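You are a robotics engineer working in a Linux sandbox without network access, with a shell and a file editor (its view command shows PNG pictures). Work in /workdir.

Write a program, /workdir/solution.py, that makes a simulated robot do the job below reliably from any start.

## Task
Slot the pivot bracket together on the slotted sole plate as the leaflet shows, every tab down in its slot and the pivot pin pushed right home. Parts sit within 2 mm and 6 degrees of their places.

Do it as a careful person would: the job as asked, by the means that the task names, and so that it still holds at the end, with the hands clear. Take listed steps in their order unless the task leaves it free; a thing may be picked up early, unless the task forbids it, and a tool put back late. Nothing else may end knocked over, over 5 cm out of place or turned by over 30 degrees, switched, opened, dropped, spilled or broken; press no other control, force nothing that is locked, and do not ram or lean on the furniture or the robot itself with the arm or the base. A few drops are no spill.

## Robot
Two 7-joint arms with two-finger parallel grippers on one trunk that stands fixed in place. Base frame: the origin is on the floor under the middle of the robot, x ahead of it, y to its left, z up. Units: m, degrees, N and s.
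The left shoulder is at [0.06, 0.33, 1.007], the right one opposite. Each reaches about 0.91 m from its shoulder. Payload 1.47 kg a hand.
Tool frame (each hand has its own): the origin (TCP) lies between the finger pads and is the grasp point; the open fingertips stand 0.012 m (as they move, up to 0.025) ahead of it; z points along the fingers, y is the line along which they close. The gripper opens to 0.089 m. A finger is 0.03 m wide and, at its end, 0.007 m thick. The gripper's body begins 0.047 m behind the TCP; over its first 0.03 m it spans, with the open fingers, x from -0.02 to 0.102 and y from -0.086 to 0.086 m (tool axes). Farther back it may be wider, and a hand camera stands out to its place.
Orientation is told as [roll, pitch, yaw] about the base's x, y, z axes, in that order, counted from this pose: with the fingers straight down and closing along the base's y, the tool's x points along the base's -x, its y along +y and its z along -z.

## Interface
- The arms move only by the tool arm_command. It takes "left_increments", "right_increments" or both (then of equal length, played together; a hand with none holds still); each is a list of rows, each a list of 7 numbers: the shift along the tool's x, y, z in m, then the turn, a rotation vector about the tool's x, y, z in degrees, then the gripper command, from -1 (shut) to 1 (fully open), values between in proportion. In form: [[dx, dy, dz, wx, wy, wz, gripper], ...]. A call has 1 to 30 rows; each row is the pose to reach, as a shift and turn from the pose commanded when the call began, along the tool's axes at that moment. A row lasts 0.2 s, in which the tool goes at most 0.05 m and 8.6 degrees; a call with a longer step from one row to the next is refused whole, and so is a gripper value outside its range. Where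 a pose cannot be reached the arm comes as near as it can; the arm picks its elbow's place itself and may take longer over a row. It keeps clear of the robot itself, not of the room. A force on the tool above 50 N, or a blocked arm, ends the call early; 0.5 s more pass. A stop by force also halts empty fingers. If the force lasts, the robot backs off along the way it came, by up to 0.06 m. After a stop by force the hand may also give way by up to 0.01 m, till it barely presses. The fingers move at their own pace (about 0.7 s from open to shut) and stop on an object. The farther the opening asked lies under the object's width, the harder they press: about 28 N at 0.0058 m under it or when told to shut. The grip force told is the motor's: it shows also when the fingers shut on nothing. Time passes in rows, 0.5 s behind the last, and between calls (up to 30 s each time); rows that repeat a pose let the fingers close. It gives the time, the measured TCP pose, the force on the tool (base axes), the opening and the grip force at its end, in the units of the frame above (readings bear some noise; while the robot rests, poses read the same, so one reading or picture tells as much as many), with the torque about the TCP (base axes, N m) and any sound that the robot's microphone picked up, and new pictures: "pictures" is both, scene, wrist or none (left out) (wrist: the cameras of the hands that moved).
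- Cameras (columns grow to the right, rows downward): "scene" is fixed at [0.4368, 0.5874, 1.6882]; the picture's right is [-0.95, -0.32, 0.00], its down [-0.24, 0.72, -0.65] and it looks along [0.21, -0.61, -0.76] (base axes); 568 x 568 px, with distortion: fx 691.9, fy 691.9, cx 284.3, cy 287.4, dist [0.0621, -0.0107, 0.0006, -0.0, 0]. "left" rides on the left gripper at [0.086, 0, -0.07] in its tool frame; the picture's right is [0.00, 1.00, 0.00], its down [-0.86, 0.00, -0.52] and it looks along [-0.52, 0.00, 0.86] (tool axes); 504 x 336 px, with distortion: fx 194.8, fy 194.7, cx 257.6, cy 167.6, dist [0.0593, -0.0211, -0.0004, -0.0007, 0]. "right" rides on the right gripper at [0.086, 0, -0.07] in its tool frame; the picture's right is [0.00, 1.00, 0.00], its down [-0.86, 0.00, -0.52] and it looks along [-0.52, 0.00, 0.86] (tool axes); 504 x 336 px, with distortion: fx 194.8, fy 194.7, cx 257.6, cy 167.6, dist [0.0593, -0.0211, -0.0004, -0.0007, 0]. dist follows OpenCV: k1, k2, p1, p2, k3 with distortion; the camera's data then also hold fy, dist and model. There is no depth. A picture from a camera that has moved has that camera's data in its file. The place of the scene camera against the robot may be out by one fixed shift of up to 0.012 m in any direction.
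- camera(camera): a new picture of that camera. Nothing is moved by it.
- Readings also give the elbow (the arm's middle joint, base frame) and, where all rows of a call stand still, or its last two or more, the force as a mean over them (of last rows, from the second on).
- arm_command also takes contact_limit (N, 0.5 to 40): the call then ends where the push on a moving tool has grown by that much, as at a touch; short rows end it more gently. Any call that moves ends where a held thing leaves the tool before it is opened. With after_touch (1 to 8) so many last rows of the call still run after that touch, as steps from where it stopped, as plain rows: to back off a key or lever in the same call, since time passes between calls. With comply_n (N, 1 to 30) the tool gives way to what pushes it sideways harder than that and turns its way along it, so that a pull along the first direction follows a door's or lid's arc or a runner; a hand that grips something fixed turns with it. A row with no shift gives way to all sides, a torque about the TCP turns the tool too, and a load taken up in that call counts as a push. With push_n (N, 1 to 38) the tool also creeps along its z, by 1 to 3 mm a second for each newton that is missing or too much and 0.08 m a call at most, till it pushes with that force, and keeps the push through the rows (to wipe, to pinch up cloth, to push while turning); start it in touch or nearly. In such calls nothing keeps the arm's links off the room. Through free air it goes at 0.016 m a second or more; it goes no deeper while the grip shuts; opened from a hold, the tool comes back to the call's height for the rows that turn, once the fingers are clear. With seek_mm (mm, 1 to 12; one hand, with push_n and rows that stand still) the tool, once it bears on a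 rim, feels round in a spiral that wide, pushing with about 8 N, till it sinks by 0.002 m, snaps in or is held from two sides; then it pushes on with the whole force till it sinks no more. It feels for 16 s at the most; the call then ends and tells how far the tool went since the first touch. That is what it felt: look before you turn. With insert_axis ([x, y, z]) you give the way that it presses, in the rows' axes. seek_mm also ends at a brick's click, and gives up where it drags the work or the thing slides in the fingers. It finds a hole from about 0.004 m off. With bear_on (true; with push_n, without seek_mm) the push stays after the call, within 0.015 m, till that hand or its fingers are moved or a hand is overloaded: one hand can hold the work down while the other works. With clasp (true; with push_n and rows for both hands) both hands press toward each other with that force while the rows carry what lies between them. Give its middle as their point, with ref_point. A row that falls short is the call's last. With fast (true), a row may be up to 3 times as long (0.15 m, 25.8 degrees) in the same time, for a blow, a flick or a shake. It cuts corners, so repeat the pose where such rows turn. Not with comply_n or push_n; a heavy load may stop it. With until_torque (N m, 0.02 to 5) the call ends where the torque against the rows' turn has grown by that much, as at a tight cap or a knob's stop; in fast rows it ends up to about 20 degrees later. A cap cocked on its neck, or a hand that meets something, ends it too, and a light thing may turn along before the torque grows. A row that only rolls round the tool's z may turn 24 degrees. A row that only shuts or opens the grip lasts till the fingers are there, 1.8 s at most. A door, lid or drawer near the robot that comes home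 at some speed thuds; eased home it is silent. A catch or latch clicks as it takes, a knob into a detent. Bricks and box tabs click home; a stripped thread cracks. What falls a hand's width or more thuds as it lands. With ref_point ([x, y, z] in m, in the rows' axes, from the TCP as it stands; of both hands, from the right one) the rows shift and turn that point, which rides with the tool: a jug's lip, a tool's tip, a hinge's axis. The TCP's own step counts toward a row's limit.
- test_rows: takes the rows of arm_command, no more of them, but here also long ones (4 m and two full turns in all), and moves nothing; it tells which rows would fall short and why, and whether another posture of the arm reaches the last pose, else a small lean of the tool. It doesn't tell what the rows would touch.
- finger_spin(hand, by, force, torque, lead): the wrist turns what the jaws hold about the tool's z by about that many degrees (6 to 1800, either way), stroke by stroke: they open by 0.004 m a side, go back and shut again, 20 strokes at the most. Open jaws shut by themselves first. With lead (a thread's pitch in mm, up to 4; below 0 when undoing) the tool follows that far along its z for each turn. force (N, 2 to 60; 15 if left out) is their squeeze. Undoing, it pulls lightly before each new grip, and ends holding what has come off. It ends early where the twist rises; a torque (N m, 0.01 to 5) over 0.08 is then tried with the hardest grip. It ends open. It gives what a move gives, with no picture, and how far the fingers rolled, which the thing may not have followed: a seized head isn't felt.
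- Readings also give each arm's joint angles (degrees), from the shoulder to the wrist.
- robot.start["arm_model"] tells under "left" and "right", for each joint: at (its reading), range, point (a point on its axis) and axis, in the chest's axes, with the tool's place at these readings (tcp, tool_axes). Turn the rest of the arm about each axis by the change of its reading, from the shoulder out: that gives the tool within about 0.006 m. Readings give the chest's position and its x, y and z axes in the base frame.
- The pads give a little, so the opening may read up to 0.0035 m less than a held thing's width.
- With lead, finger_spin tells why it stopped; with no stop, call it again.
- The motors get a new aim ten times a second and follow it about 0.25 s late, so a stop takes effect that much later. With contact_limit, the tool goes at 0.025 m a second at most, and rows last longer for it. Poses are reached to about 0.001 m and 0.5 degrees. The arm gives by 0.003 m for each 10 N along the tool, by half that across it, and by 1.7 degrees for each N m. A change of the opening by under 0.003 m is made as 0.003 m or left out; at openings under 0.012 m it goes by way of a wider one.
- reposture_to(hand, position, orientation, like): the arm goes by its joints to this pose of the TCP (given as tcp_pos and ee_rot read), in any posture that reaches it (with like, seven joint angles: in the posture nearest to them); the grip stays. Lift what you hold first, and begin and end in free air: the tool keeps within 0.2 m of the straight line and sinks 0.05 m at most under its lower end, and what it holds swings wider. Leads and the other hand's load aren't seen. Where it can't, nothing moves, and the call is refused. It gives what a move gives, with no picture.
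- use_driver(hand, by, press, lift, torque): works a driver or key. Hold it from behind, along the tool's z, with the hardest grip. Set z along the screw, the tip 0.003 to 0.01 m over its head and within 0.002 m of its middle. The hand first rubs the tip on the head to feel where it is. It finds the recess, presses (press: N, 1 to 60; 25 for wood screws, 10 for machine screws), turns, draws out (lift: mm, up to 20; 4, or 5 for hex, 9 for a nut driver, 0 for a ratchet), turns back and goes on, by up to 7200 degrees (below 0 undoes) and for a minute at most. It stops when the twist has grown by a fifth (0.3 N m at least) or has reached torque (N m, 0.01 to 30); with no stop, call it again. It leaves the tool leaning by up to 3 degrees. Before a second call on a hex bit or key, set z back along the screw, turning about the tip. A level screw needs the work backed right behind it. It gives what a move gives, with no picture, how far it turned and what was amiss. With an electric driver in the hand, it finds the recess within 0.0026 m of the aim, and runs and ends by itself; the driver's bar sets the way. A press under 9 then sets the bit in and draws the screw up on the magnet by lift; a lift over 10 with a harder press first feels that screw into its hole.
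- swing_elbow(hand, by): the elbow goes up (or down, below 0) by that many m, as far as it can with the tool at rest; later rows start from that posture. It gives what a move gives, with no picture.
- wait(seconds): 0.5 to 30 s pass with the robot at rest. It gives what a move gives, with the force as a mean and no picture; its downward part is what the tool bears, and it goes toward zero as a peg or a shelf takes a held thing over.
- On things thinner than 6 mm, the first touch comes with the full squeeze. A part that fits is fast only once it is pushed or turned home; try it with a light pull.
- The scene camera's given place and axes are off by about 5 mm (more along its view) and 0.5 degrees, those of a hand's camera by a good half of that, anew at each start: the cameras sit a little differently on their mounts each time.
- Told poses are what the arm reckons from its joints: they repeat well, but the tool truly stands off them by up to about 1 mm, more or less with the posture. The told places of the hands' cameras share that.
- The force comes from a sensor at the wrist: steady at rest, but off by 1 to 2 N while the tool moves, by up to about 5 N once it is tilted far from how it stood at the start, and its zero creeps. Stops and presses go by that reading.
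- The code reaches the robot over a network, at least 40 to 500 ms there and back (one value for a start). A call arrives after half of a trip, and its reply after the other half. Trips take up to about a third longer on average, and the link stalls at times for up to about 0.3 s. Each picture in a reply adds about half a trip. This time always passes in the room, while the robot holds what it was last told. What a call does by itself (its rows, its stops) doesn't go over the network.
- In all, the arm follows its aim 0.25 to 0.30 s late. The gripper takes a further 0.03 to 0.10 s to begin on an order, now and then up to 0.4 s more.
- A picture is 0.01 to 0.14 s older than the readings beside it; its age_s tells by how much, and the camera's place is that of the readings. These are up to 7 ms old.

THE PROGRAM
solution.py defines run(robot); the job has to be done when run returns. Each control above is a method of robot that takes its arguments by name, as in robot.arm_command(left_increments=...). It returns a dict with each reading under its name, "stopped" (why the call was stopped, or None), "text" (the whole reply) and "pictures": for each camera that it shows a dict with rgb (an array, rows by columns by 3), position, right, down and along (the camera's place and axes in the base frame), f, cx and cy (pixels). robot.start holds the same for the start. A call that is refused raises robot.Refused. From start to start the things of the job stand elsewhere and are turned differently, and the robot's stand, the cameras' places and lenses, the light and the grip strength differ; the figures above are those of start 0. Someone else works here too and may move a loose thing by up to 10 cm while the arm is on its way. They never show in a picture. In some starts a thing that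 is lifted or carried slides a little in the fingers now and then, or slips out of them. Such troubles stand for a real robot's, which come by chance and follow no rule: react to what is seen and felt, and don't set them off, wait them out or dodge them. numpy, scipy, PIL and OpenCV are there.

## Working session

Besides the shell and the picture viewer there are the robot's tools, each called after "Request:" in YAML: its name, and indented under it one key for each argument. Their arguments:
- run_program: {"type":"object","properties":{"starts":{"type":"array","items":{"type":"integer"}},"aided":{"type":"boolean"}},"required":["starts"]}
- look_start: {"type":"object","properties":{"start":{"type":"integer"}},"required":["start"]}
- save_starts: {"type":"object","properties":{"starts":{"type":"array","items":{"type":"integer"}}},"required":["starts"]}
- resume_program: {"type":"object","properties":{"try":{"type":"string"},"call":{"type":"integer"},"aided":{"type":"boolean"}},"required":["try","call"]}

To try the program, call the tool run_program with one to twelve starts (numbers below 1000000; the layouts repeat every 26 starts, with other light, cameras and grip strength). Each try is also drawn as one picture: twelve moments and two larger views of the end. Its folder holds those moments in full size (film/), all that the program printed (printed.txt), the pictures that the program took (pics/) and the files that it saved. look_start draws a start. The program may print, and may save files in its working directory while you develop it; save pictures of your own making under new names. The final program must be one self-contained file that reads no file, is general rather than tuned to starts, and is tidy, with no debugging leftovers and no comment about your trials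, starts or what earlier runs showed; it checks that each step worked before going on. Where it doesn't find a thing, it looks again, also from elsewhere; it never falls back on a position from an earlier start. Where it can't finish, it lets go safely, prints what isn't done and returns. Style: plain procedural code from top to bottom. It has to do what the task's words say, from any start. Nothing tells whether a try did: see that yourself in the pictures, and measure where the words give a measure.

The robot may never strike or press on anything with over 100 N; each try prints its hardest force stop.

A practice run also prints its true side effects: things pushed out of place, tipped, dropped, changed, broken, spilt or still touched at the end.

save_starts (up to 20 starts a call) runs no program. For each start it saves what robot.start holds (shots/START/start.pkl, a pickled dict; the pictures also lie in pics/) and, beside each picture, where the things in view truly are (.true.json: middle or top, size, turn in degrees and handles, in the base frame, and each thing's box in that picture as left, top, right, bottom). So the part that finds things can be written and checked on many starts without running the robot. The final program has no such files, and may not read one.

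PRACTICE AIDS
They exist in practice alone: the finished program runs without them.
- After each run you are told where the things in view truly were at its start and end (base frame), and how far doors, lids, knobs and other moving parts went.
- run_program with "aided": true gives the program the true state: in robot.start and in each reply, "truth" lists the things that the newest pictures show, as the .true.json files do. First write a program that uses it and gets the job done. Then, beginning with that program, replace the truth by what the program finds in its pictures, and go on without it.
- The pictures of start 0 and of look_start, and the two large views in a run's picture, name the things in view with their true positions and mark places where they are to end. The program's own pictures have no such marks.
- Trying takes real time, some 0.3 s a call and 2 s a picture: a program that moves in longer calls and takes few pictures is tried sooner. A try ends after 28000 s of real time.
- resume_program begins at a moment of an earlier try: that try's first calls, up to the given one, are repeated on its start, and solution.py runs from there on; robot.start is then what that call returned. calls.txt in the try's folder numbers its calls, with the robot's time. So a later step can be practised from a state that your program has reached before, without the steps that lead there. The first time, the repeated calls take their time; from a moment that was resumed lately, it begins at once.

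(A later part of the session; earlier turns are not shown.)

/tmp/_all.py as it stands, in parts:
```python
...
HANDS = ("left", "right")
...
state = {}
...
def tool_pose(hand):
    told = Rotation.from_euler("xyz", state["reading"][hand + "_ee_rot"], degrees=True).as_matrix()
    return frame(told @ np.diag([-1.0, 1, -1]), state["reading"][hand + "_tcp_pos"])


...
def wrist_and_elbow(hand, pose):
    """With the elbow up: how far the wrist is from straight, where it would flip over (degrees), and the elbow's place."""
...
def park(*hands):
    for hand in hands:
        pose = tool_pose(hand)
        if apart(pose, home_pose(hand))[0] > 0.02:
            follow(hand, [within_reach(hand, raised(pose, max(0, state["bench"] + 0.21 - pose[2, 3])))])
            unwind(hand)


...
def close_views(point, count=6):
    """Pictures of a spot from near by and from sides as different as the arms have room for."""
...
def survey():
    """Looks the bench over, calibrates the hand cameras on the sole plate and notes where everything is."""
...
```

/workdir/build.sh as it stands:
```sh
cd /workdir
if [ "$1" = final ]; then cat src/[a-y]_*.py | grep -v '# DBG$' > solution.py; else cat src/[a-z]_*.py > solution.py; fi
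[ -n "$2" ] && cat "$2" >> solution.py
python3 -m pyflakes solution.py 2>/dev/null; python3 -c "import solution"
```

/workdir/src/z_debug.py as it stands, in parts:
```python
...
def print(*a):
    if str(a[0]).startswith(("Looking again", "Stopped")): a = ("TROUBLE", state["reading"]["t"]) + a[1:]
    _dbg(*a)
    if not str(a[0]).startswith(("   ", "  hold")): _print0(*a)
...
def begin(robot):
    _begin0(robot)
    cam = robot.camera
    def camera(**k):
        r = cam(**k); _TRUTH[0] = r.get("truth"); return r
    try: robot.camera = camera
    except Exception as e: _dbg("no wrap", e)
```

Request:
run_program:
  starts: [2,18,21,19]
  aided: true

```text
start 2: the program ran to its end; ended at 1089 s after 604 calls; force stops 0; side effects: none; picture: runs/033_start2/film.png
truly, at the start (base frame, m): slotted sole plate middle [0.702, 0.016, 0.743], turned -173.0 degrees; long rib middle [0.71, 0.245, 0.771], turned -90.0 degrees; sloped cross rib middle [0.61, 0.245, 0.769], turned -90.0 degrees; round-topped cheek plate middle [0.765, -0.197, 0.799], turned -90.0 degrees; long rib middle [0.76, 0.245, 0.771], turned -90.0 degrees; sloped cross rib middle [0.66, 0.245, 0.769], turned -90.0 degrees; round-topped cheek plate middle [0.765, -0.283, 0.799], turned -90.0 degrees; narrow deck plate middle [0.67, -0.24, 0.765], turned -90.0 degrees; threaded weld boss middle [0.6, -0.157, 0.75], turned -133.0 degrees; threaded weld boss middle [0.546, 0.335, 0.75], turned 154.0 degrees; threaded weld boss middle [0.803, -0.2, 0.75], turned 176.0 degrees; threaded weld boss middle [0.679, -0.108, 0.75], turned -91.0 degrees; pivot pin middle [0.584, -0.24, 0.764], turned 0.0 degrees; blue stop pin middle [0.587, 0.566, 0.768], turned -90.0 degrees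; blue stop pin middle [0.587, 0.51, 0.768], turned -90.0 degrees; orange star knob middle [0.57, 0.635, 0.754], turned 0.0 degrees
truly, at the end (base frame, m): slotted sole plate middle [0.645, 0.044, 0.743], turned -174.0 degrees; long rib middle [0.648, 0.022, 0.766], turned 6.0 degrees; sloped cross rib middle [0.585, 0.038, 0.764], turned -84.0 degrees; round-topped cheek plate middle [0.666, 0.047, 0.795], turned -84.0 degrees; long rib middle [0.643, 0.067, 0.766], turned 6.0 degrees; sloped cross rib middle [0.704, 0.051, 0.764], turned -84.0 degrees; round-topped cheek plate middle [0.626, 0.042, 0.795], turned -84.0 degrees; narrow deck plate middle [0.645, 0.044, 0.789], turned -174.0 degrees; threaded weld boss middle [0.559, -0.018, 0.751], turned -97.0 degrees; threaded weld boss middle [0.73, 0.106, 0.751], turned 102.0 degrees; threaded weld boss middle [0.742, 0.003, 0.751], turned -144.0 degrees; threaded weld boss middle [0.547, 0.085, 0.751], turned -69.0 degrees; pivot pin middle [0.645, 0.044, 0.821], turned -83.0 degrees; blue stop pin middle [0.587, 0.454, 0.768], turned -90.0 degrees; blue stop pin middle [0.587, 0.51, 0.768], turned -90.0 degrees; blue stop pin middle [0.643, 0.454, 0.768], turned -90.0 degrees
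TROUBLE 769.3 a move was cut short (stopped in row 25 (right hand): the arm was blocked (forearm on something outside))
TROUBLE 809.6 a move was cut short (stopped in row 25 (right hand): the arm was blocked (forearm on something outside))
TROUBLE 849.1 a move was cut short (stopped in row 24 (right hand): the arm was blocked (forearm on something outside))
TROUBLE 889.5 a move was cut short (stopped in row 24 (right hand): the arm was blocked)
TROUBLE 928.2 a move was cut short (stopped in row 25 (right hand): the arm was blocked (forearm on something outside))
TROUBLE 967.0 a move was cut short (stopped in row 24 (right hand): the arm was blocked (forearm on something outside))
TROUBLE 1005.3 a move was cut short (stopped in row 24 (right hand): the arm was blocked (forearm on something outside))
TROUBLE 1044.5 a move was cut short (stopped in row 25 (right hand): the arm was blocked)
TROUBLE 1084.9 a move was cut short (stopped in row 25 (right hand): the arm was blocked (forearm on something outside))
The bracket is together.

start 18: the program ran to its end; ended at 942 s after 513 calls; force stops 0; side effects: none; picture: runs/033_start18/film.png
truly, at the start (base frame, m): slotted sole plate middle [0.7, -0.016, 0.743], turned -91.0 degrees; long rib middle [0.71, 0.195, 0.771], turned -90.0 degrees; sloped cross rib middle [0.61, 0.195, 0.769], turned -90.0 degrees; round-topped cheek plate middle [0.765, -0.247, 0.799], turned -90.0 degrees; long rib middle [0.76, 0.195, 0.771], turned -90.0 degrees; sloped cross rib middle [0.66, 0.195, 0.769], turned -90.0 degrees; round-topped cheek plate middle [0.765, -0.333, 0.799], turned -90.0 degrees; narrow deck plate middle [0.67, -0.29, 0.765], turned -90.0 degrees; threaded weld boss middle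 [0.558, 0.162, 0.75], turned -43.0 degrees; threaded weld boss middle [0.583, -0.07, 0.75], turned 179.0 degrees; threaded weld boss middle [0.815, -0.166, 0.75], turned 11.0 degrees; threaded weld boss middle [0.817, -0.33, 0.75], turned 44.0 degrees; pivot pin middle [0.584, -0.29, 0.764], turned 0.0 degrees; blue stop pin middle [0.587, 0.516, 0.768], turned -90.0 degrees; blue stop pin middle [0.587, 0.46, 0.768], turned -90.0 degrees; orange star knob middle [0.57, 0.585, 0.754], turned 0.0 degrees
truly, at the end (base frame, m): slotted sole plate middle [0.644, -0.016, 0.743], turned -91.0 degrees; long rib middle [0.621, -0.015, 0.766], turned -91.0 degrees; sloped cross rib middle [0.643, -0.076, 0.763], turned -1.0 degrees; round-topped cheek plate middle [0.644, 0.005, 0.795], turned 179.0 degrees; long rib middle [0.666, -0.016, 0.766], turned -91.0 degrees; sloped cross rib middle [0.645, 0.044, 0.763], turned -1.0 degrees; round-topped cheek plate middle [0.644, -0.035, 0.795], turned -1.0 degrees; narrow deck plate middle [0.644, -0.015, 0.789], turned -91.0 degrees; threaded weld boss middle [0.593, 0.077, 0.751], turned -73.0 degrees; threaded weld boss middle [0.59, -0.108, 0.751], turned 179.0 degrees; threaded weld boss middle [0.697, 0.075, 0.751], turned 24.0 degrees; threaded weld boss middle [0.694, -0.109, 0.751], turned 73.0 degrees; pivot pin middle [0.644, -0.015, 0.821], turned -1.0 degrees; blue stop pin middle [0.587, 0.404, 0.768], turned -90.0 degrees; blue stop pin middle [0.643, 0.404, 0.768], turned -90.0 degrees; blue stop pin middle [0.643, 0.46, 0.768], turned -90.0 degrees
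  boss seen [ 0.694 -0.109  0.745] 0 0.8 400
  boss seen [ 0.59  -0.108  0.745] 1 0.78 436
The bracket is together.

start 21: the program ran to its end; ended at 801 s after 517 calls; force stops 0; side effects: none; picture: runs/033_start21/film.png
truly, at the start (base frame, m): slotted sole plate middle [0.654, -0.064, 0.743], turned 10.0 degrees; long rib middle [0.71, 0.195, 0.771], turned -90.0 degrees; sloped cross rib middle [0.61, 0.195, 0.769], turned -90.0 degrees; round-topped cheek plate middle [0.765, -0.247, 0.799], turned -90.0 degrees; long rib middle [0.76, 0.195, 0.771], turned -90.0 degrees; sloped cross rib middle [0.66, 0.195, 0.769], turned -90.0 degrees; round-topped cheek plate middle [0.765, -0.333, 0.799], turned -90.0 degrees; narrow deck plate middle [0.67, -0.29, 0.765], turned -90.0 degrees; threaded weld boss middle [0.839, -0.216, 0.75], turned 10.0 degrees; threaded weld boss middle [0.697, 0.083, 0.75], turned -176.0 degrees; threaded weld boss middle [0.832, -0.074, 0.75], turned 35.0 degrees; threaded weld boss middle [0.604, 0.077, 0.75], turned -3.0 degrees; pivot pin middle [0.584, -0.29, 0.764], turned 0.0 degrees; blue stop pin middle [0.587, 0.404, 0.768], turned -90.0 degrees
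truly, at the end (base frame, m): slotted sole plate middle [0.638, -0.036, 0.743], turned 10.0 degrees; long rib middle [0.642, -0.058, 0.766], turned 10.0 degrees; sloped cross rib middle [0.579, -0.047, 0.764], turned -80.0 degrees; round-topped cheek plate middle [0.658, -0.033, 0.795], turned -80.0 degrees; long rib middle [0.634, -0.014, 0.766], turned 10.0 degrees; sloped cross rib middle [0.697, -0.026, 0.763], turned -80.0 degrees; round-topped cheek plate middle [0.619, -0.04, 0.795], turned 100.0 degrees; narrow deck plate middle [0.638, -0.036, 0.789], turned -170.0 degrees; threaded weld boss middle [0.737, -0.072, 0.751], turned 39.0 degrees; threaded weld boss middle [0.538, -0.001, 0.751], turned 121.0 degrees; threaded weld boss middle [0.719, 0.032, 0.751], turned 13.0 degrees; threaded weld boss middle [0.556, -0.104, 0.751], turned 20.0 degrees; pivot pin middle [0.638, -0.036, 0.821], turned -80.0 degrees; blue stop pin middle [0.587, 0.404, 0.768], turned -90.0 degrees; blue stop pin middle [0.587, 0.46, 0.768], turned -90.0 degrees; blue stop pin middle [0.643, 0.404, 0.768], turned -90.0 degrees
TROUBLE 264.7 the boss is not where it was
  boss seen [ 0.838 -0.214  0.744] 6 0.7 466
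The bracket is together.

start 19: the program ran to its end; ended at 820 s after 519 calls; force stops 0; side effects: none; picture: runs/033_start19/film.png
truly, at the start (base frame, m): slotted sole plate middle [0.697, -0.044, 0.743], turned 99.0 degrees; long rib middle [0.71, 0.195, 0.771], turned -90.0 degrees; sloped cross rib middle [0.61, 0.195, 0.769], turned -90.0 degrees; round-topped cheek plate middle [0.765, -0.247, 0.799], turned -90.0 degrees; long rib middle [0.76, 0.195, 0.771], turned -90.0 degrees; sloped cross rib middle [0.66, 0.195, 0.769], turned -90.0 degrees; round-topped cheek plate middle [0.765, -0.333, 0.799], turned -90.0 degrees; narrow deck plate middle [0.67, -0.29, 0.765], turned -90.0 degrees; threaded weld boss middle [0.827, 0.24, 0.75], turned -128.0 degrees; threaded weld boss middle [0.729, -0.279, 0.75], turned -145.0 degrees; threaded weld boss middle [0.546, 0.19, 0.75], turned -122.0 degrees; threaded weld boss middle [0.565, -0.032, 0.75], turned -126.0 degrees; pivot pin middle [0.584, -0.29, 0.764], turned 0.0 degrees; blue stop pin middle [0.587, 0.516, 0.768], turned -90.0 degrees; blue stop pin middle [0.587, 0.46, 0.768], turned -90.0 degrees; orange star knob middle [0.57, 0.585, 0.754], turned 0.0 degrees
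truly, at the end (base frame, m): slotted sole plate middle [0.64, -0.016, 0.743], turned 99.0 degrees; long rib middle [0.618, -0.02, 0.766], turned -81.0 degrees; sloped cross rib middle [0.63, 0.043, 0.763], turned 9.0 degrees; round-topped cheek plate middle [0.637, 0.004, 0.795], turned -171.0 degrees; long rib middle [0.662, -0.012, 0.766], turned -81.0 degrees; sloped cross rib middle [0.65, -0.075, 0.763], turned 9.0 degrees; round-topped cheek plate middle [0.643, -0.035, 0.795], turned 9.0 degrees; narrow deck plate middle [0.64, -0.016, 0.789], turned -81.0 degrees; threaded weld boss middle [0.676, 0.083, 0.751], turned -121.0 degrees; threaded weld boss middle [0.707, -0.098, 0.751], turned -119.0 degrees; threaded weld boss middle [0.574, 0.067, 0.751], turned -158.0 degrees; threaded weld boss middle [0.604, -0.115, 0.751], turned -101.0 degrees; pivot pin middle [0.584, -0.29, 0.764], turned 0.0 degrees; blue stop pin middle [0.587, 0.404, 0.768], turned -90.0 degrees; blue stop pin middle [0.587, 0.46, 0.768], turned -90.0 degrees; blue stop pin middle [0.643, 0.404, 0.768], turned -90.0 degrees
TROUBLE 215.5 the boss is not where it was
  boss seen [ 0.543 -0.055  0.745] 1 0.86 449
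TROUBLE 777.6 a move was cut short (stopped in row 12 (right hand): the arm was blocked)
TROUBLE 780.0 a move was cut short (stopped in row 3 (right hand): the arm was blocked)
TROUBLE 782.1 a move was cut short (stopped in row 3 (right hand): the arm was blocked)
TROUBLE 784.1 a move was cut short (stopped in row 3 (right hand): the arm was blocked)
TROUBLE 786.1 a move was cut short (stopped in row 3 (right hand): the arm was blocked)
TROUBLE 788.2 a move was cut short (stopped in row 2 (right hand): the arm was blocked)
TROUBLE 790.2 a move was cut short (stopped in row 3 (right hand): the arm was blocked)
TROUBLE 816.3 a move was cut short (stopped in row 12 (right hand): the arm was blocked)
Not seated: pin
```

```bash
cd /workdir; grep -n -m1 "TROUBLE" runs/033_start2/log.txt; n=$(grep -n -m1 "TROUBLE" runs/033_start2/log.txt | cut -d: -f1); sed -n "$((n-24)),$((n+3))p" runs/033_start2/log.txt | cut -c1-260; echo; n=$(grep -n -m2 "TROUBLE" runs/033_start19/log.txt | tail -1| cut -d: -f1); sed -n "$((n-16)),$((n+40))p" runs/033_start19/log.txt | cut -c1-260
```

```text
548:TROUBLE 769.3 a move was cut short (stopped in row 25 (right hand): the arm was blocked (forearm on something outside))
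      feel 0 [ 0.4 -0.2 -1.  -0.2  0.2 -0.2] [ 0.4 -0.   0.2] [-0.01  0.03  0.01]
      feel 0 [-0.1 -0.5 -1.5  0.2 -0.1 -0.2] [ 0.5 -0.3  2.5] [-0.01  0.02  0.01]
      feel 0 [-0.1 -0.5 -1.9  0.2 -0.1  0.1] [ 0.3 -0.   3.6] [-0.01  0.05  0.02]
      feel 1 [-0.2 -0.5 -2.2  0.1 -0.1  0.2] [0.  0.3 4.2] [-0.03  0.04  0.02]
   in pin right 0 [-2.07 -0.33  0.2   0.2  -0.   -0.15]
       729.7 r n2 [0.606 0.041 0.833] e[0. 0. 0.] a0.5 F[0.4, -0.4, -0.1] T[0.06, 0.06, 0.01] w35.6 q7 23 el-0.18 s0.590 q6 62 pred 62 -0.19  
       731.5 r n4 [0.606 0.041 0.878] e[-0.3 -0.3 -0.4] a0.1 F[0.1, -0.7, -0.6] T[0.11, 0.02, 0.02] w35.6 q7 24 el-0.18 s0.597 q6 67 pred 67 -0.20  
      look #64 right
   seat fit pin 0.56 96 [-0.8  -0.04 -0.3  -0.   -0.29 -0.04] [None, np.float64(0.83), np.float64(0.85), None]
       733.4 r n3 [0.606 0.04  0.949] e[-0.2 -0.4 -1. ] a0.0 F[0.3, -1.0, -0.6] T[0.15, 0.05, 0.01] w35.6 q7 24 el-0.19 s0.615 q6 78 pred 78 -0.20  
       740.6 l n19 [0.671 0.117 0.859] e[-0.5 -0.3  0.4] a0.2 F[-0.8, 0.0, -0.3] T[-0.02, -0.1, 0.05] w88.8 q7 -84 el0.30 s0.602 q6 75 pred 69 0.29  
      look #65 left
       742.9 l n6 [0.634 0.133 0.849] e[-0.   0.3 -0.3] a0.2 F[-0.5, -0.1, -0.2] T[0.0, -0.07, 0.04] w88.8 q7 -107 el0.32 s0.483 q6 43 pred 40 0.31  
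      look #66 left
       748.0 l n20 [0.508 0.016 0.876] e[-0.2 -0.9  0.2] a0.2 F[0.9, -1.2, -0.6] T[0.13, 0.03, 0.14] w88.8 q7 20 el0.10 s0.366 q6 8 pred 16 0.23  
      look #67 left
       751.9 l n13 [0.583 0.17  0.876] e[-0.3  0.4  0.3] a0.1 F[-0.4, -0.8, -0.2] T[0.05, -0.05, 0.07] w88.8 q7 9 el0.57 s0.366 q6 17 pred 16 0.33  
      look #68 left
       753.6 l n3 [0.582 0.17  0.949] e[-0.1  0.2  0.2] a0.3 F[-0.7, -0.5, -0.3] T[0.03, -0.09, 0.09] w88.8 q7 10 el0.58 s0.373 q6 26 pred 25 0.33  
       762.5 r n19 [0.564 0.081 0.849] e[ 0.1  0.2 -0.1] a0.1 F[0.4, 0.0, 0.3] T[0.05, 0.08, 0.01] w88.8 q7 109 el-0.18 s0.524 q6 53 pred 43 -0.16  
      look #69 right
       769.3 r n27 [ 0.644 -0.044  0.849] e[-12.7  22.2  20.3] a15.2 F[0.9, -0.5, -1.6] T[0.19, 0.12, 0.08] w88.8 q7 -45 el-0.39 s0.524 q6 36 pred 43 -0.28  stopped in row 25 (right hand): the arm was blocked (forearm on something outside); the commanded pose 
         >> the right forearm leant on something, up to 43 N 
         >> stopped in row 25 (right hand) the arm was blocked (forearm on something outside); the commanded pose is now the measured one
TROUBLE 769.3 a move was cut short (stopped in row 25 (right hand): the arm was blocked (forearm on something outside))
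       770.5 r n2 [ 0.631 -0.022  0.87 ] e[0.1 0.7 0.3] a0.0 F[0.9, -0.4, -1.4] T[0.16, 0.13, 0.09] w88.8 q7 -45 el-0.39 s0.511 q6 36 pred 40 -0.27  
       772.0 r n4 [ 0.632 -0.021  0.915] e[ 0.2 -0.8 -0.1] a0.1 F[1.4, 0.0, -1.4] T[0.11, 0.17, 0.11] w88.8 q7 -45 el-0.39 s0.519 q6 41 pred 45 -0.27  
       773.1 r n1 [ 0.632 -0.022  0.949] e[-0.2 -0.3  0.1] a0.0 F[1.5, -0.5, -0.8] T[0.12, 0.2, 0.11] w88.8 q7 -45 el-0.39 s0.527 q6 45 pred 49 -0.27  

      look #81 right
   seat fit cheek 0.91 94 [-0.37  0.3   0.11 -0.02  0.61 -0.06] [np.float64(0.96), np.float64(0.84), np.float64(0.29), np.float64(0.33)]
       751.5 r n3 [0.636 0.004 0.95 ] e[ 0.1 -0.   0.4] a0.0 F[-0.5, -0.5, -1.0] T[0.08, -0.11, 0.0] w16.6 q7 18 el-0.20 s0.578 q6 61 pred 62 -0.22  
       757.5 l n16 [0.59  0.014 0.871] e[ 1.2  0.9 -0.5] a0.3 F[-0.4, 0.2, 0.5] T[0.0, -0.03, -0.01] w88.8 q7 3 el0.26 s0.466 q6 26 pred 26 0.25  
      look #82 left
       760.0 l n9 [ 0.502 -0.033  0.877] e[-0.7 -0.2  0.8] a0.2 F[-0.5, -0.7, 0.8] T[0.08, 0.08, 0.07] w88.8 q7 82 el0.21 s0.389 q6 32 pred 17 0.21  
      look #83 left
       763.6 l n14 [0.68  0.068 0.916] e[ 0.1  0.6 -0.3] a0.2 F[-0.1, 0.7, 0.9] T[-0.01, -0.05, 0.0] w88.8 q7 -20 el0.29 s0.623 q6 80 pred 70 0.28  
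      look #84 left
       765.4 l n1 [0.68  0.069 0.95 ] e[ 0.   0.5 -0.1] a0.1 F[-0.1, 0.5, 0.7] T[0.0, -0.04, -0.02] w88.8 q7 -18 el0.29 s0.630 q6 84 pred 71 0.28  
       772.9 r n15 [0.561 0.011 0.854] e[-1.4  0.3 -1.6] a0.3 F[-0.6, 0.1, -1.2] T[-0.05, -0.17, -0.02] w88.8 q7 53 el-0.22 s0.480 q6 51 pred 40 -0.19  
       773.8 r n1 [0.561 0.011 0.854] e[ 0.5 -0.2  0.7] a0.3 F[-0.5, 0.0, -1.4] T[-0.03, -0.18, -0.02] w88.8 q7 52 el-0.22 s0.480 q6 51 pred 40 -0.19  
      look #85 right
       777.6 r n13 [ 0.584 -0.144  0.877] e[-5.8 48.2 -0.6] a12.3 F[-0.5, -0.3, -1.4] T[0.15, -0.12, -0.01] w88.8 q7 -6 el-0.43 s0.375 q6 1 pred 16 -0.32  stopped in row 12 (right hand): the arm was blocked; the commanded pose is now the measured one
         >> the right forearm leant on something, up to 68 N 
         >> stopped in row 12 (right hand) the arm was blocked; the commanded pose is now the measured one
TROUBLE 777.6 a move was cut short (stopped in row 12 (right hand): the arm was blocked)
       778.6 r n2 [ 0.578 -0.096  0.876] e[-0.1  0.   0. ] a0.0 F[-0.4, -0.3, -1.5] T[0.15, -0.11, -0.01] w88.8 q7 -6 el-0.43 s0.373 q6 1 pred 8 -0.30  
       780.0 r n3 [ 0.585 -0.106  0.92 ] e[-2.6  6.4 -2.8] a0.6 F[-0.4, 0.0, -1.5] T[0.11, -0.11, -0.02] w88.8 q7 -6 el-0.44 s0.383 q6 8 pred 16 -0.31  stopped in row 3 (right hand): the arm was blocked; the commanded pose is now the measured one
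         >> the right forearm leant on something, up to 58 N 
         >> stopped in row 3 (right hand) the arm was blocked; the commanded pose is now the measured one
TROUBLE 780.0 a move was cut short (stopped in row 3 (right hand): the arm was blocked)
       781.0 r n2 [ 0.583 -0.1    0.917] e[0.1 0.  0.2] a0.0 F[-0.4, -0.1, -1.5] T[0.12, -0.11, 0.0] w88.8 q7 -6 el-0.44 s0.380 q6 8 pred 14 -0.30  
         >> the right forearm leant on something, up to 9 N 
       782.1 r n3 [ 0.59 -0.11  0.96] e[ -8.2  12.6 -34.2] a0.4 F[-0.4, -0.2, -1.6] T[0.14, -0.11, -0.01] w88.8 q7 -6 el-0.44 s0.394 q6 9 pred 22 -0.31  stopped in row 3 (right hand): the arm was blocked; the commanded pose is now the measured one
         >> the right forearm leant on something, up to 41 N 
         >> stopped in row 3 (right hand) the arm was blocked; the commanded pose is now the measured one
TROUBLE 782.1 a move was cut short (stopped in row 3 (right hand): the arm was blocked)
       783.1 r n2 [ 0.582 -0.097  0.926] e[-0.2  0.6  0.9] a0.1 F[-0.3, -0.4, -1.7] T[0.16, -0.11, 0.0] w88.8 q7 -6 el-0.44 s0.382 q6 9 pred 16 -0.31  
       784.1 r n4 [ 0.589 -0.106  0.97 ] e[ -7.   10.7 -34.1] a0.2 F[-0.2, -0.2, -1.5] T[0.14, -0.09, 0.0] w88.8 q7 -6 el-0.44 s0.397 q6 10 pred 23 -0.31  stopped in row 3 (right hand): the arm was blocked; the commanded pose is now the measured one
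         >> the right forearm leant on something, up to 18 N 
         >> stopped in row 3 (right hand) the arm was blocked; the commanded pose is now the measured one
TROUBLE 784.1 a move was cut short (stopped in row 3 (right hand): the arm was blocked)
       785.1 r n2 [ 0.582 -0.096  0.936] e[-0.2  0.4  0. ] a0.1 F[-0.4, -0.2, -1.6] T[0.15, -0.12, 0.0] w88.8 q7 -6 el-0.44 s0.384 q6 10 pred 17 -0.31  
       786.1 r n3 [ 0.589 -0.105  0.979] e[ -6.2  10.6 -35.1] a0.1 F[-0.4, -0.1, -1.5] T[0.14, -0.1, 0.0] w88.8 q7 -6 el-0.44 s0.400 q6 11 pred 24 -0.31  stopped in row 3 (right hand): the arm was blocked; the commanded pose is now the measured one
         >> the right forearm leant on something, up to 38 N 
         >> stopped in row 3 (right hand) the arm was blocked; the commanded pose is now the measured one
TROUBLE 786.1 a move was cut short (stopped in row 3 (right hand): the arm was blocked)
       787.2 r n2 [ 0.583 -0.095  0.944] e[-0.7  0.4  0.1] a0.1 F[-0.3, -0.4, -1.7] T[0.17, -0.11, 0.01] w88.8 q7 -6 el-0.44 s0.387 q6 11 pred 18 -0.31  
       788.2 r n3 [ 0.59  -0.104  0.988] e[ -6.7  11.  -34.9] a0.0 F[-0.5, -0.3, -1.7] T[0.17, -0.12, -0.01] w88.8 q7 -5 el-0.44 s0.403 q6 13 pred 25 -0.31  stopped in row 2 (right hand): the arm was blocked; the commanded pose is now the measured one
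         >> the right forearm leant on something, up to 23 N 
         >> stopped in row 2 (right hand) the arm was blocked; the commanded pose is now the measured one
TROUBLE 788.2 a move was cut short (stopped in row 2 (right hand): the arm was blocked)
       789.2 r n2 [ 0.583 -0.093  0.953] e[ 0.   0.  -0.1] a0.0 F[-0.4, -0.3, -1.6] T[0.17, -0.1, 0.01] w88.8 q7 -5 el-0.44 s0.389 q6 13 pred 19 -0.31  
       790.2 r n3 [ 0.59  -0.103  0.996] e[ -6.5  10.4 -33. ] a0.4 F[-0.3, -0.1, -1.7] T[0.14, -0.11, -0.01] w88.8 q7 -5 el-0.44 s0.406 q6 14 pred 27 -0.32  stopped in row 3 (right hand): the arm was blocked; the commanded pose is now the measured one
         >> the right forearm leant on something, up to 31 N 
         >> stopped in row 3 (right hand) the arm was blocked; the commanded pose is now the measured one
TROUBLE 790.2 a move was cut short (stopped in row 3 (right hand): the arm was blocked)
       791.0 r n1 [ 0.584 -0.093  0.963] e[ 0.5 -0.2 -0.5] a0.1 F[-0.4, -0.2, -1.5] T[0.13, -0.11, -0.02] w88.8 q7 -5 el-0.44 s0.392 q6 14 pred 20 -0.31  
         >> the right forearm leant on something, up to 6 N 
       798.2 l n16 [0.59  0.014 0.871] e[-1.1  0.5 -0.4] a0.1 F[-0.2, 0.0, 0.4] T[0.03, -0.02, -0.01] w88.8 q7 3 el0.26 s0.466 q6 26 pred 26 0.25  
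      look #86 left
       800.8 l n9 [ 0.502 -0.033  0.877] e[-0.1  0.1  0.3] a0.2 F[-0.5, -0.8, 0.8] T[0.08, 0.06, 0.07] w88.8 q7 83 el0.21 s0.389 q6 33 pred 17 0.21  
      look #87 left
       804.5 l n14 [0.68  0.068 0.916] e[ 0.3 -0.2 -1.5] a0.1 F[0.0, 0.5, 0.8] T[0.01, -0.03, -0.01] w88.8 q7 -20 el0.29 s0.623 q6 80 pred 70 0.28  
      look #88 left
       805.7 l n2 [0.681 0.068 0.95 ] e[0.1 0.5 0.5] a0.1 F[0.0, 0.6, 0.5] T[-0.03, -0.03, -0.02] w88.8 q7 -17 el0.29 s0.632 q6 85 pred 72 0.28  
```

```bash
cd /workdir && ls runs/033_start2; head -c 1500 runs/033_start2/calls.txt; echo; grep -c "leant" runs/0[23]*/log.txt | grep -v ":0"; for r in 2 18 21 19; do echo "== $r"; grep -E "^ +[0-9.]+ r n" runs/033_start$r/log.txt | awk '{for(i=1;i<=NF;i++){if($i ~ /^el/) e=substr($i,3); if($i=="pred"){p=$(i+2); b=$(i+1)}; if($i=="q6") q=$(i+1); if($i=="q7") s=$(i+1)} if(e<-0.35 || e-p<-0.05) printf "%s:%s/%s(q6 %s/%s q7 %s) ", $1,e,p,q,b,s} END{print ""}' | cut -c1-1100; done
```

```text
calls.txt
film
film.png
log.txt
pics
printed.txt
solution.py
views.pkl
1 3.6 s reposture_to
2 7.7 s reposture_to
3 9.9 s arm_command
4 10.1 s camera
5 12.8 s arm_command
6 13.0 s camera
7 15.7 s arm_command
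8 15.9 s camera
9 18.5 s arm_command
10 18.8 s camera
11 19.9 s arm_command
12 21.3 s reposture_to
13 23.6 s arm_command
14 23.8 s camera
15 26.5 s arm_command
16 26.7 s camera
17 29.3 s arm_command
18 29.6 s camera
19 32.2 s arm_command
20 32.4 s camera
21 38.5 s arm_command
22 38.7 s camera
23 42.4 s arm_command
24 42.6 s camera
25 46.2 s arm_command
26 46.5 s camera
27 50.1 s arm_command
28 50.4 s camera
29 51.8 s arm_command
30 54.5 s reposture_to
31 60.0 s arm_command
32 60.2 s camera
33 64.1 s arm_command
34 64.3 s camera
35 68.0 s arm_command
36 68.2 s camera
37 72.1 s arm_command
38 72.3 s camera
39 89.2 s arm_command
40 91.8 s reposture_to
41 96.4 s arm_command
42 98.4 s arm_command
43 103.6 s arm_command
44 105.6 s arm_command
45 111.2 s arm_command
46 112.7 s arm_command
47 114.5 s arm_command
48 116.7 s reposture_to
49 120.1 s arm_command
50 120.4 s camera
51 123.8 s arm_command
52 124.0 s camera
53 125.5 s arm_command
54 127.3 s reposture_to
55 131.9 s arm_command
56 132.1 s camera
57 134.5 s arm_command
58 134.7 s camera
59 138.1 s arm_command
60 138.3 s camera
61 144.0 s arm_command
62 144.3 s camera
63 153.1 s arm_command
64 156.2 s reposture_to
65 160.6 s arm_command
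66 160.8 s camera
67 162.5 s arm_command
68 163.7 s arm_command
69 165.8 s arm_command
70 167.4 s arm_command
71 170.2 s arm_command
72 172.4 s arm_command
73 17
runs/024_start15/log.txt:6
runs/024_start7/log.txt:3
runs/033_start19/log.txt:10
runs/033_start2/log.txt:15
== 2
23.6:-0.33/-0.33(q6 34/34 q7 0) 26.5:-0.32/-0.33(q6 49/49 q7 -3) 29.3:-0.27/-0.27(q6 54/54 q7 0) 32.2:-0.29/-0.29(q6 36/37 q7 0) 38.5:-0.16/-0.17(q6 63/65 q7 95) 42.4:-0.32/-0.27(q6 11/15 q7 0) 46.2:-0.17/-0.16(q6 75/71 q7 -12) 50.1:-0.29/-0.25(q6 63/65 q7 -88) 51.8:-0.29/-0.25(q6 70/71 q7 -87) 103.6:-0.22/-0.22(q6 5/5 q7 0) 105.6:-0.22/-0.22(q6 4/4 q7 0) 111.2:-0.21/-0.21(q6 -3/-3 q7 0) 112.7:-0.22/-0.22(q6 0/0 q7 0) 114.5:-0.24/-0.24(q6 15/15 q7 0) 131.9:-0.25/-0.24(q6 27/27 q7 4) 134.5:-0.33/-0.28(q6 40/42 q7 -34) 138.1:-0.16/-0.17(q6 43/42 q7 41) 144.0:-0.28/-0.23(q6 33/31 q7 -108) 153.1:-0.28/-0.24(q6 42/41 q7 -111) 160.6:-0.28/-0.28(q6 57/57 q7 10) 162.5:-0.28/-0.28(q6 57/57 q7 10) 163.7:-0.27/-0.28(q6 55/56 q7 11) 165.8:-0.27/-0.28(q6 52/52 q7 11) 167.4:-0.27/-0.28(q6 52/53 q7 11) 170.2:-0.27/-0.28(q6 55/55 q7 10) 172.4:-0.25/-0.25(q6 61/57 q7 8) 173.5:-0.25/-0.25(q6 63/59 q7 8) 175.5:-0.26/-0.25(q6 43/44 q7 4) 177.1:-0.25/-0.25(q6 41/41 q7 4) 185.4:-0.25/-0.25(q6 39/40 q7 4) 186.7:-0.26/-0.25(q6 44/44 q7 4) 193.2:-0.26/-0.26(q6 61/61 q7 3) 199.1:-0.28/-0.28(q6 39/40 q7 4) 201
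== 18
26.2:-0.33/-0.33(q6 34/34 q7 0) 29.4:-0.32/-0.33(q6 49/49 q7 -1) 32.7:-0.27/-0.27(q6 54/54 q7 0) 35.8:-0.29/-0.29(q6 37/37 q7 0) 42.4:-0.18/-0.19(q6 59/62 q7 97) 47.0:-0.33/-0.29(q6 10/14 q7 -2) 51.4:-0.18/-0.17(q6 77/72 q7 -12) 55.8:-0.32/-0.26(q6 59/62 q7 -88) 57.8:-0.31/-0.27(q6 66/68 q7 -87) 104.2:-0.26/-0.24(q6 50/49 q7 0) 106.5:-0.26/-0.24(q6 50/50 q7 0) 107.6:-0.25/-0.24(q6 47/47 q7 0) 110.0:-0.25/-0.23(q6 43/43 q7 0) 111.5:-0.25/-0.23(q6 43/43 q7 0) 113.1:-0.25/-0.24(q6 45/45 q7 0) 114.3:-0.26/-0.24(q6 44/44 q7 0) 115.5:-0.26/-0.24(q6 44/44 q7 0) 117.3:-0.28/-0.27(q6 40/39 q7 5) 126.8:-0.28/-0.27(q6 38/38 q7 5) 128.6:-0.28/-0.28(q6 44/44 q7 4) 130.9:-0.29/-0.29(q6 63/63 q7 4) 145.6:-0.26/-0.26(q6 -18/-18 q7 -7) 147.7:-0.26/-0.25(q6 -21/-21 q7 -7) 153.4:-0.26/-0.25(q6 -28/-28 q7 -7) 155.2:-0.27/-0.27(q6 -21/-21 q7 -7) 157.1:-0.30/-0.30(q6 1/1 q7 -1) 179.2:-0.28/-0.28(q6 76/69 q7 -23) 183.2:-0.14/-0.15(q6 74/69 q7 20) 189.4:-0.29/-0.26(q6 29/28 q7 -112) 195.5:-0.29/-0.27(q6 39/38 q7 -115) 201.9:-0.29/-0.28(q6 37/38 q7 -11) 204.3:-0.29/-0.28(q6 37/38 q7 -11) 205.4:-0.28/-0.28(q6
== 21
22.2:-0.33/-0.33(q6 35/34 q7 0) 24.8:-0.32/-0.33(q6 50/49 q7 -2) 27.4:-0.27/-0.27(q6 54/54 q7 0) 30.0:-0.29/-0.29(q6 37/37 q7 0) 35.8:-0.21/-0.22(q6 51/54 q7 102) 39.6:-0.32/-0.31(q6 13/10 q7 -27) 43.2:-0.21/-0.20(q6 74/71 q7 -10) 47.0:-0.34/-0.29(q6 50/54 q7 -93) 48.2:-0.34/-0.29(q6 57/60 q7 -93) 99.0:-0.30/-0.27(q6 -28/-27 q7 -23) 100.9:-0.30/-0.26(q6 -31/-30 q7 -24) 106.4:-0.29/-0.25(q6 -32/-31 q7 -24) 107.8:-0.29/-0.27(q6 -24/-23 q7 -24) 109.5:-0.32/-0.31(q6 0/0 q7 5) 128.1:-0.29/-0.29(q6 73/68 q7 -25) 131.4:-0.14/-0.16(q6 72/68 q7 21) 137.1:-0.29/-0.26(q6 27/27 q7 -113) 142.6:-0.30/-0.28(q6 37/36 q7 -116) 149.8:-0.20/-0.18(q6 55/54 q7 12) 151.4:-0.20/-0.18(q6 54/54 q7 12) 152.3:-0.20/-0.18(q6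 52/52 q7 12) 154.3:-0.19/-0.17(q6 49/49 q7 12) 155.6:-0.19/-0.17(q6 49/48 q7 12) 157.0:-0.19/-0.17(q6 50/50 q7 12) 159.0:-0.24/-0.21(q6 47/47 q7 -4) 159.9:-0.24/-0.21(q6 47/47 q7 -4) 162.1:-0.29/-0.26(q6 35/35 q7 -25) 166.2:-0.29/-0.26(q6 33/33 q7 -25) 167.4:-0.30/-0.27(q6 39/40 q7 -26) 171.1:-0.30/-0.29(q6 57/58 q7 -29) 203.3:-0.24/-0.24(q6 30/31 q7 6) 204.9:-0.24/-0.24(q6 30/31 q7 6) 205.
== 19
21.8:-0.33/-0.33(q6 34/34 q7 0) 24.4:-0.32/-0.33(q6 50/50 q7 -2) 27.0:-0.27/-0.27(q6 54/54 q7 0) 29.5:-0.29/-0.29(q6 37/37 q7 1) 35.3:-0.19/-0.20(q6 57/60 q7 98) 39.1:-0.33/-0.29(q6 10/13 q7 -9) 42.7:-0.19/-0.18(q6 78/73 q7 -12) 46.4:-0.33/-0.28(q6 58/60 q7 -89) 47.6:-0.33/-0.28(q6 64/67 q7 -88) 90.0:-0.24/-0.23(q6 50/50 q7 4) 91.6:-0.24/-0.23(q6 50/50 q7 4) 92.4:-0.24/-0.23(q6 48/48 q7 4) 94.4:-0.24/-0.22(q6 44/44 q7 5) 95.9:-0.24/-0.22(q6 44/44 q7 5) 97.2:-0.24/-0.22(q6 45/45 q7 4) 98.2:-0.24/-0.23(q6 44/44 q7 3) 99.0:-0.25/-0.23(q6 44/44 q7 3) 100.8:-0.28/-0.26(q6 39/39 q7 -3) 107.8:-0.28/-0.26(q6 38/37 q7 -3) 109.0:-0.28/-0.27(q6 44/44 q7 -4) 111.0:-0.30/-0.29(q6 62/63 q7 -6) 124.3:-0.27/-0.27(q6 -18/-18 q7 -5) 126.2:-0.27/-0.26(q6 -20/-20 q7 -5) 131.6:-0.26/-0.25(q6 -27/-26 q7 -6) 133.0:-0.27/-0.27(q6 -20/-20 q7 -6) 135.3:-0.30/-0.30(q6 1/1 q7 -2) 154.9:-0.28/-0.28(q6 75/69 q7 -23) 158.1:-0.14/-0.15(q6 74/69 q7 20) 163.7:-0.29/-0.26(q6 28/28 q7 -112) 176.1:-0.29/-0.27(q6 38/38 q7 -114) 182.6:-0.31/-0.31(q6 61/60 q7 3) 184.2:-0.31/-0.31(q6 61/61 q7 3) 185.1:-0.31/-0.31(q6 59/59 q
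```

```bash
cd /workdir && cat >> src/z_debug.py <<'EOF'
_send1 = send
def send(paths, aim=None, **o):
    before = {h: (state["reading"][h + "_joint angles"], tool_pose(h)) for h in paths}
    r = _send1(paths, aim, **o)
    if aim is None:
        with open("moves.pkl", "ab") as f:
            for h, p in paths.items(): _pk.dump(dict(hand=h, q0=before[h][0], t0=before[h][1], poses=p, q1=state["reading"][h + "_joint angles"], t1=tool_pose(h), elbow=state["reading"][h + "_elbow"], stopped=r, t=state["reading"]["t"]), f)
    return r
EOF
cat > snip.py <<'EOF'
def run(robot):
    begin(robot); survey()
    state["side_fence"] = -1
    for point in ((0.64, 0.0, 0.76), (0.7, 0.1, 0.76), (0.58, 0.05, 0.76), (0.76, -0.05, 0.76)):
        try:
            close_views(np.array(point), 8)
            h = "right"; e0 = state["reading"][h + "_elbow"]; q0 = state["reading"][h + "_joint angles"]; t0 = state["reading"]["t"]
            state["reading"] = robot.swing_elbow(hand=h, by=0.2)
            print(e0, q0, state["reading"][h + "_elbow"], state["reading"][h + "_joint angles"], wrist_and_elbow(h, tool_pose(h)), state["reading"]["t"] - t0, state["reading"]["stopped"], [k for k in state["reading"] if not k.startswith(("left", "right", "chest"))])
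        except (RuntimeError, robot.Refused) as e:
            print(e)
        park(*HANDS)
EOF
sh build.sh dev snip.py
```

```text
(no output)
```

Request:
run_program:
  starts: [10]
  aided: true

```text
start 10: the program ran to its end; ended at 244 s after 125 calls; force stops 0; side effects: none; picture: runs/034_start10/film.png
truly, at the start (base frame, m): slotted sole plate middle [0.714, -0.141, 0.743], turned -71.0 degrees; long rib middle [0.71, 0.095, 0.771], turned -90.0 degrees; sloped cross rib middle [0.61, 0.095, 0.769], turned -90.0 degrees; round-topped cheek plate middle [0.765, -0.347, 0.799], turned -90.0 degrees; long rib middle [0.76, 0.095, 0.771], turned -90.0 degrees; sloped cross rib middle [0.66, 0.095, 0.769], turned -90.0 degrees; round-topped cheek plate middle [0.765, -0.433, 0.799], turned -90.0 degrees; narrow deck plate middle [0.67, -0.39, 0.765], turned -90.0 degrees; threaded weld boss middle [0.877, 0.073, 0.75], turned 32.0 degrees; threaded weld boss middle [0.555, -0.21, 0.75], turned 69.0 degrees; threaded weld boss middle [0.557, 0.155, 0.75], turned -48.0 degrees; threaded weld boss middle [0.572, -0.272, 0.75], turned -100.0 degrees; pivot pin middle [0.584, -0.39, 0.764], turned 0.0 degrees; blue stop pin middle [0.587, 0.304, 0.768], turned -90.0 degrees; blue stop pin middle [0.643, 0.304, 0.768], turned -90.0 degrees; blue stop pin middle [0.587, 0.36, 0.768], turned -90.0 degrees
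truly, at the end (base frame, m): slotted sole plate middle [0.714, -0.141, 0.743], turned -71.0 degrees; long rib middle [0.71, 0.095, 0.771], turned -90.0 degrees; sloped cross rib middle [0.61, 0.095, 0.769], turned -90.0 degrees; round-topped cheek plate middle [0.765, -0.347, 0.799], turned -90.0 degrees; long rib middle [0.76, 0.095, 0.771], turned -90.0 degrees; sloped cross rib middle [0.66, 0.095, 0.769], turned -90.0 degrees; round-topped cheek plate middle [0.765, -0.433, 0.799], turned -90.0 degrees; narrow deck plate middle [0.67, -0.39, 0.765], turned -90.0 degrees; threaded weld boss middle [0.877, 0.073, 0.75], turned 32.0 degrees; threaded weld boss middle [0.555, -0.21, 0.75], turned 69.0 degrees; threaded weld boss middle [0.557, 0.155, 0.75], turned -48.0 degrees; threaded weld boss middle [0.572, -0.272, 0.75], turned -100.0 degrees; pivot pin middle [0.584, -0.39, 0.764], turned 0.0 degrees; short frame tube middle [0.76, 0.363, 0.752], turned 0.0 degrees; short frame tube middle [0.76, 0.301, 0.752], turned 0.0 degrees
[0.2259, -0.2891, 1.2502] [7.1, 25.6, 23.0, 106.6, -17.0, 30.6, -110.2] [0.2259, -0.288, 1.2498] [7.2, 25.6, 23.0, 106.6, -16.9, 30.7, -110.1] (np.float64(29.588334859620122), array([ 0.20592217, -0.2517559 ,  1.25439626])) 1.0999999999999943 None ['stopped', 'text', 't', 'truth', 'pictures']
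[0.2571, -0.218, 1.2009] [27.7, 39.4, 8.1, 83.7, -7.8, 37.1, 4.7] [0.2569, -0.2188, 1.2007] [27.7, 39.3, 8.1, 83.8, -7.8, 37.1, 4.6] (np.float64(36.921876235944566), array([ 0.24705017, -0.20453919,  1.20165906])) 1.0 None ['stopped', 'text', 't', 'truth', 'pictures']
[0.209, -0.282, 1.2599] [9.0, 22.3, 27.1, 112.1, -17.5, 29.1, -109.6] [0.209, -0.282, 1.2599] [9.0, 22.3, 27.1, 112.1, -17.5, 29.1, -109.6] (np.float64(28.18086262440979), array([ 0.18319644, -0.24561428,  1.26453061])) 1.0 None ['stopped', 'text', 't', 'truth', 'pictures']
[0.255, -0.1881, 1.181] [36.2, 44.0, -1.2, 78.7, -43.3, 52.2, 39.2] [0.255, -0.1881, 1.181] [36.2, 44.0, -1.1, 78.6, -43.3, 52.2, 39.2] (np.float64(47.18576907902032), array([ 0.25148049, -0.18126665,  1.17972505])) 1.1000000000000227 None ['stopped', 'text', 't', 'truth', 'pictures']
```

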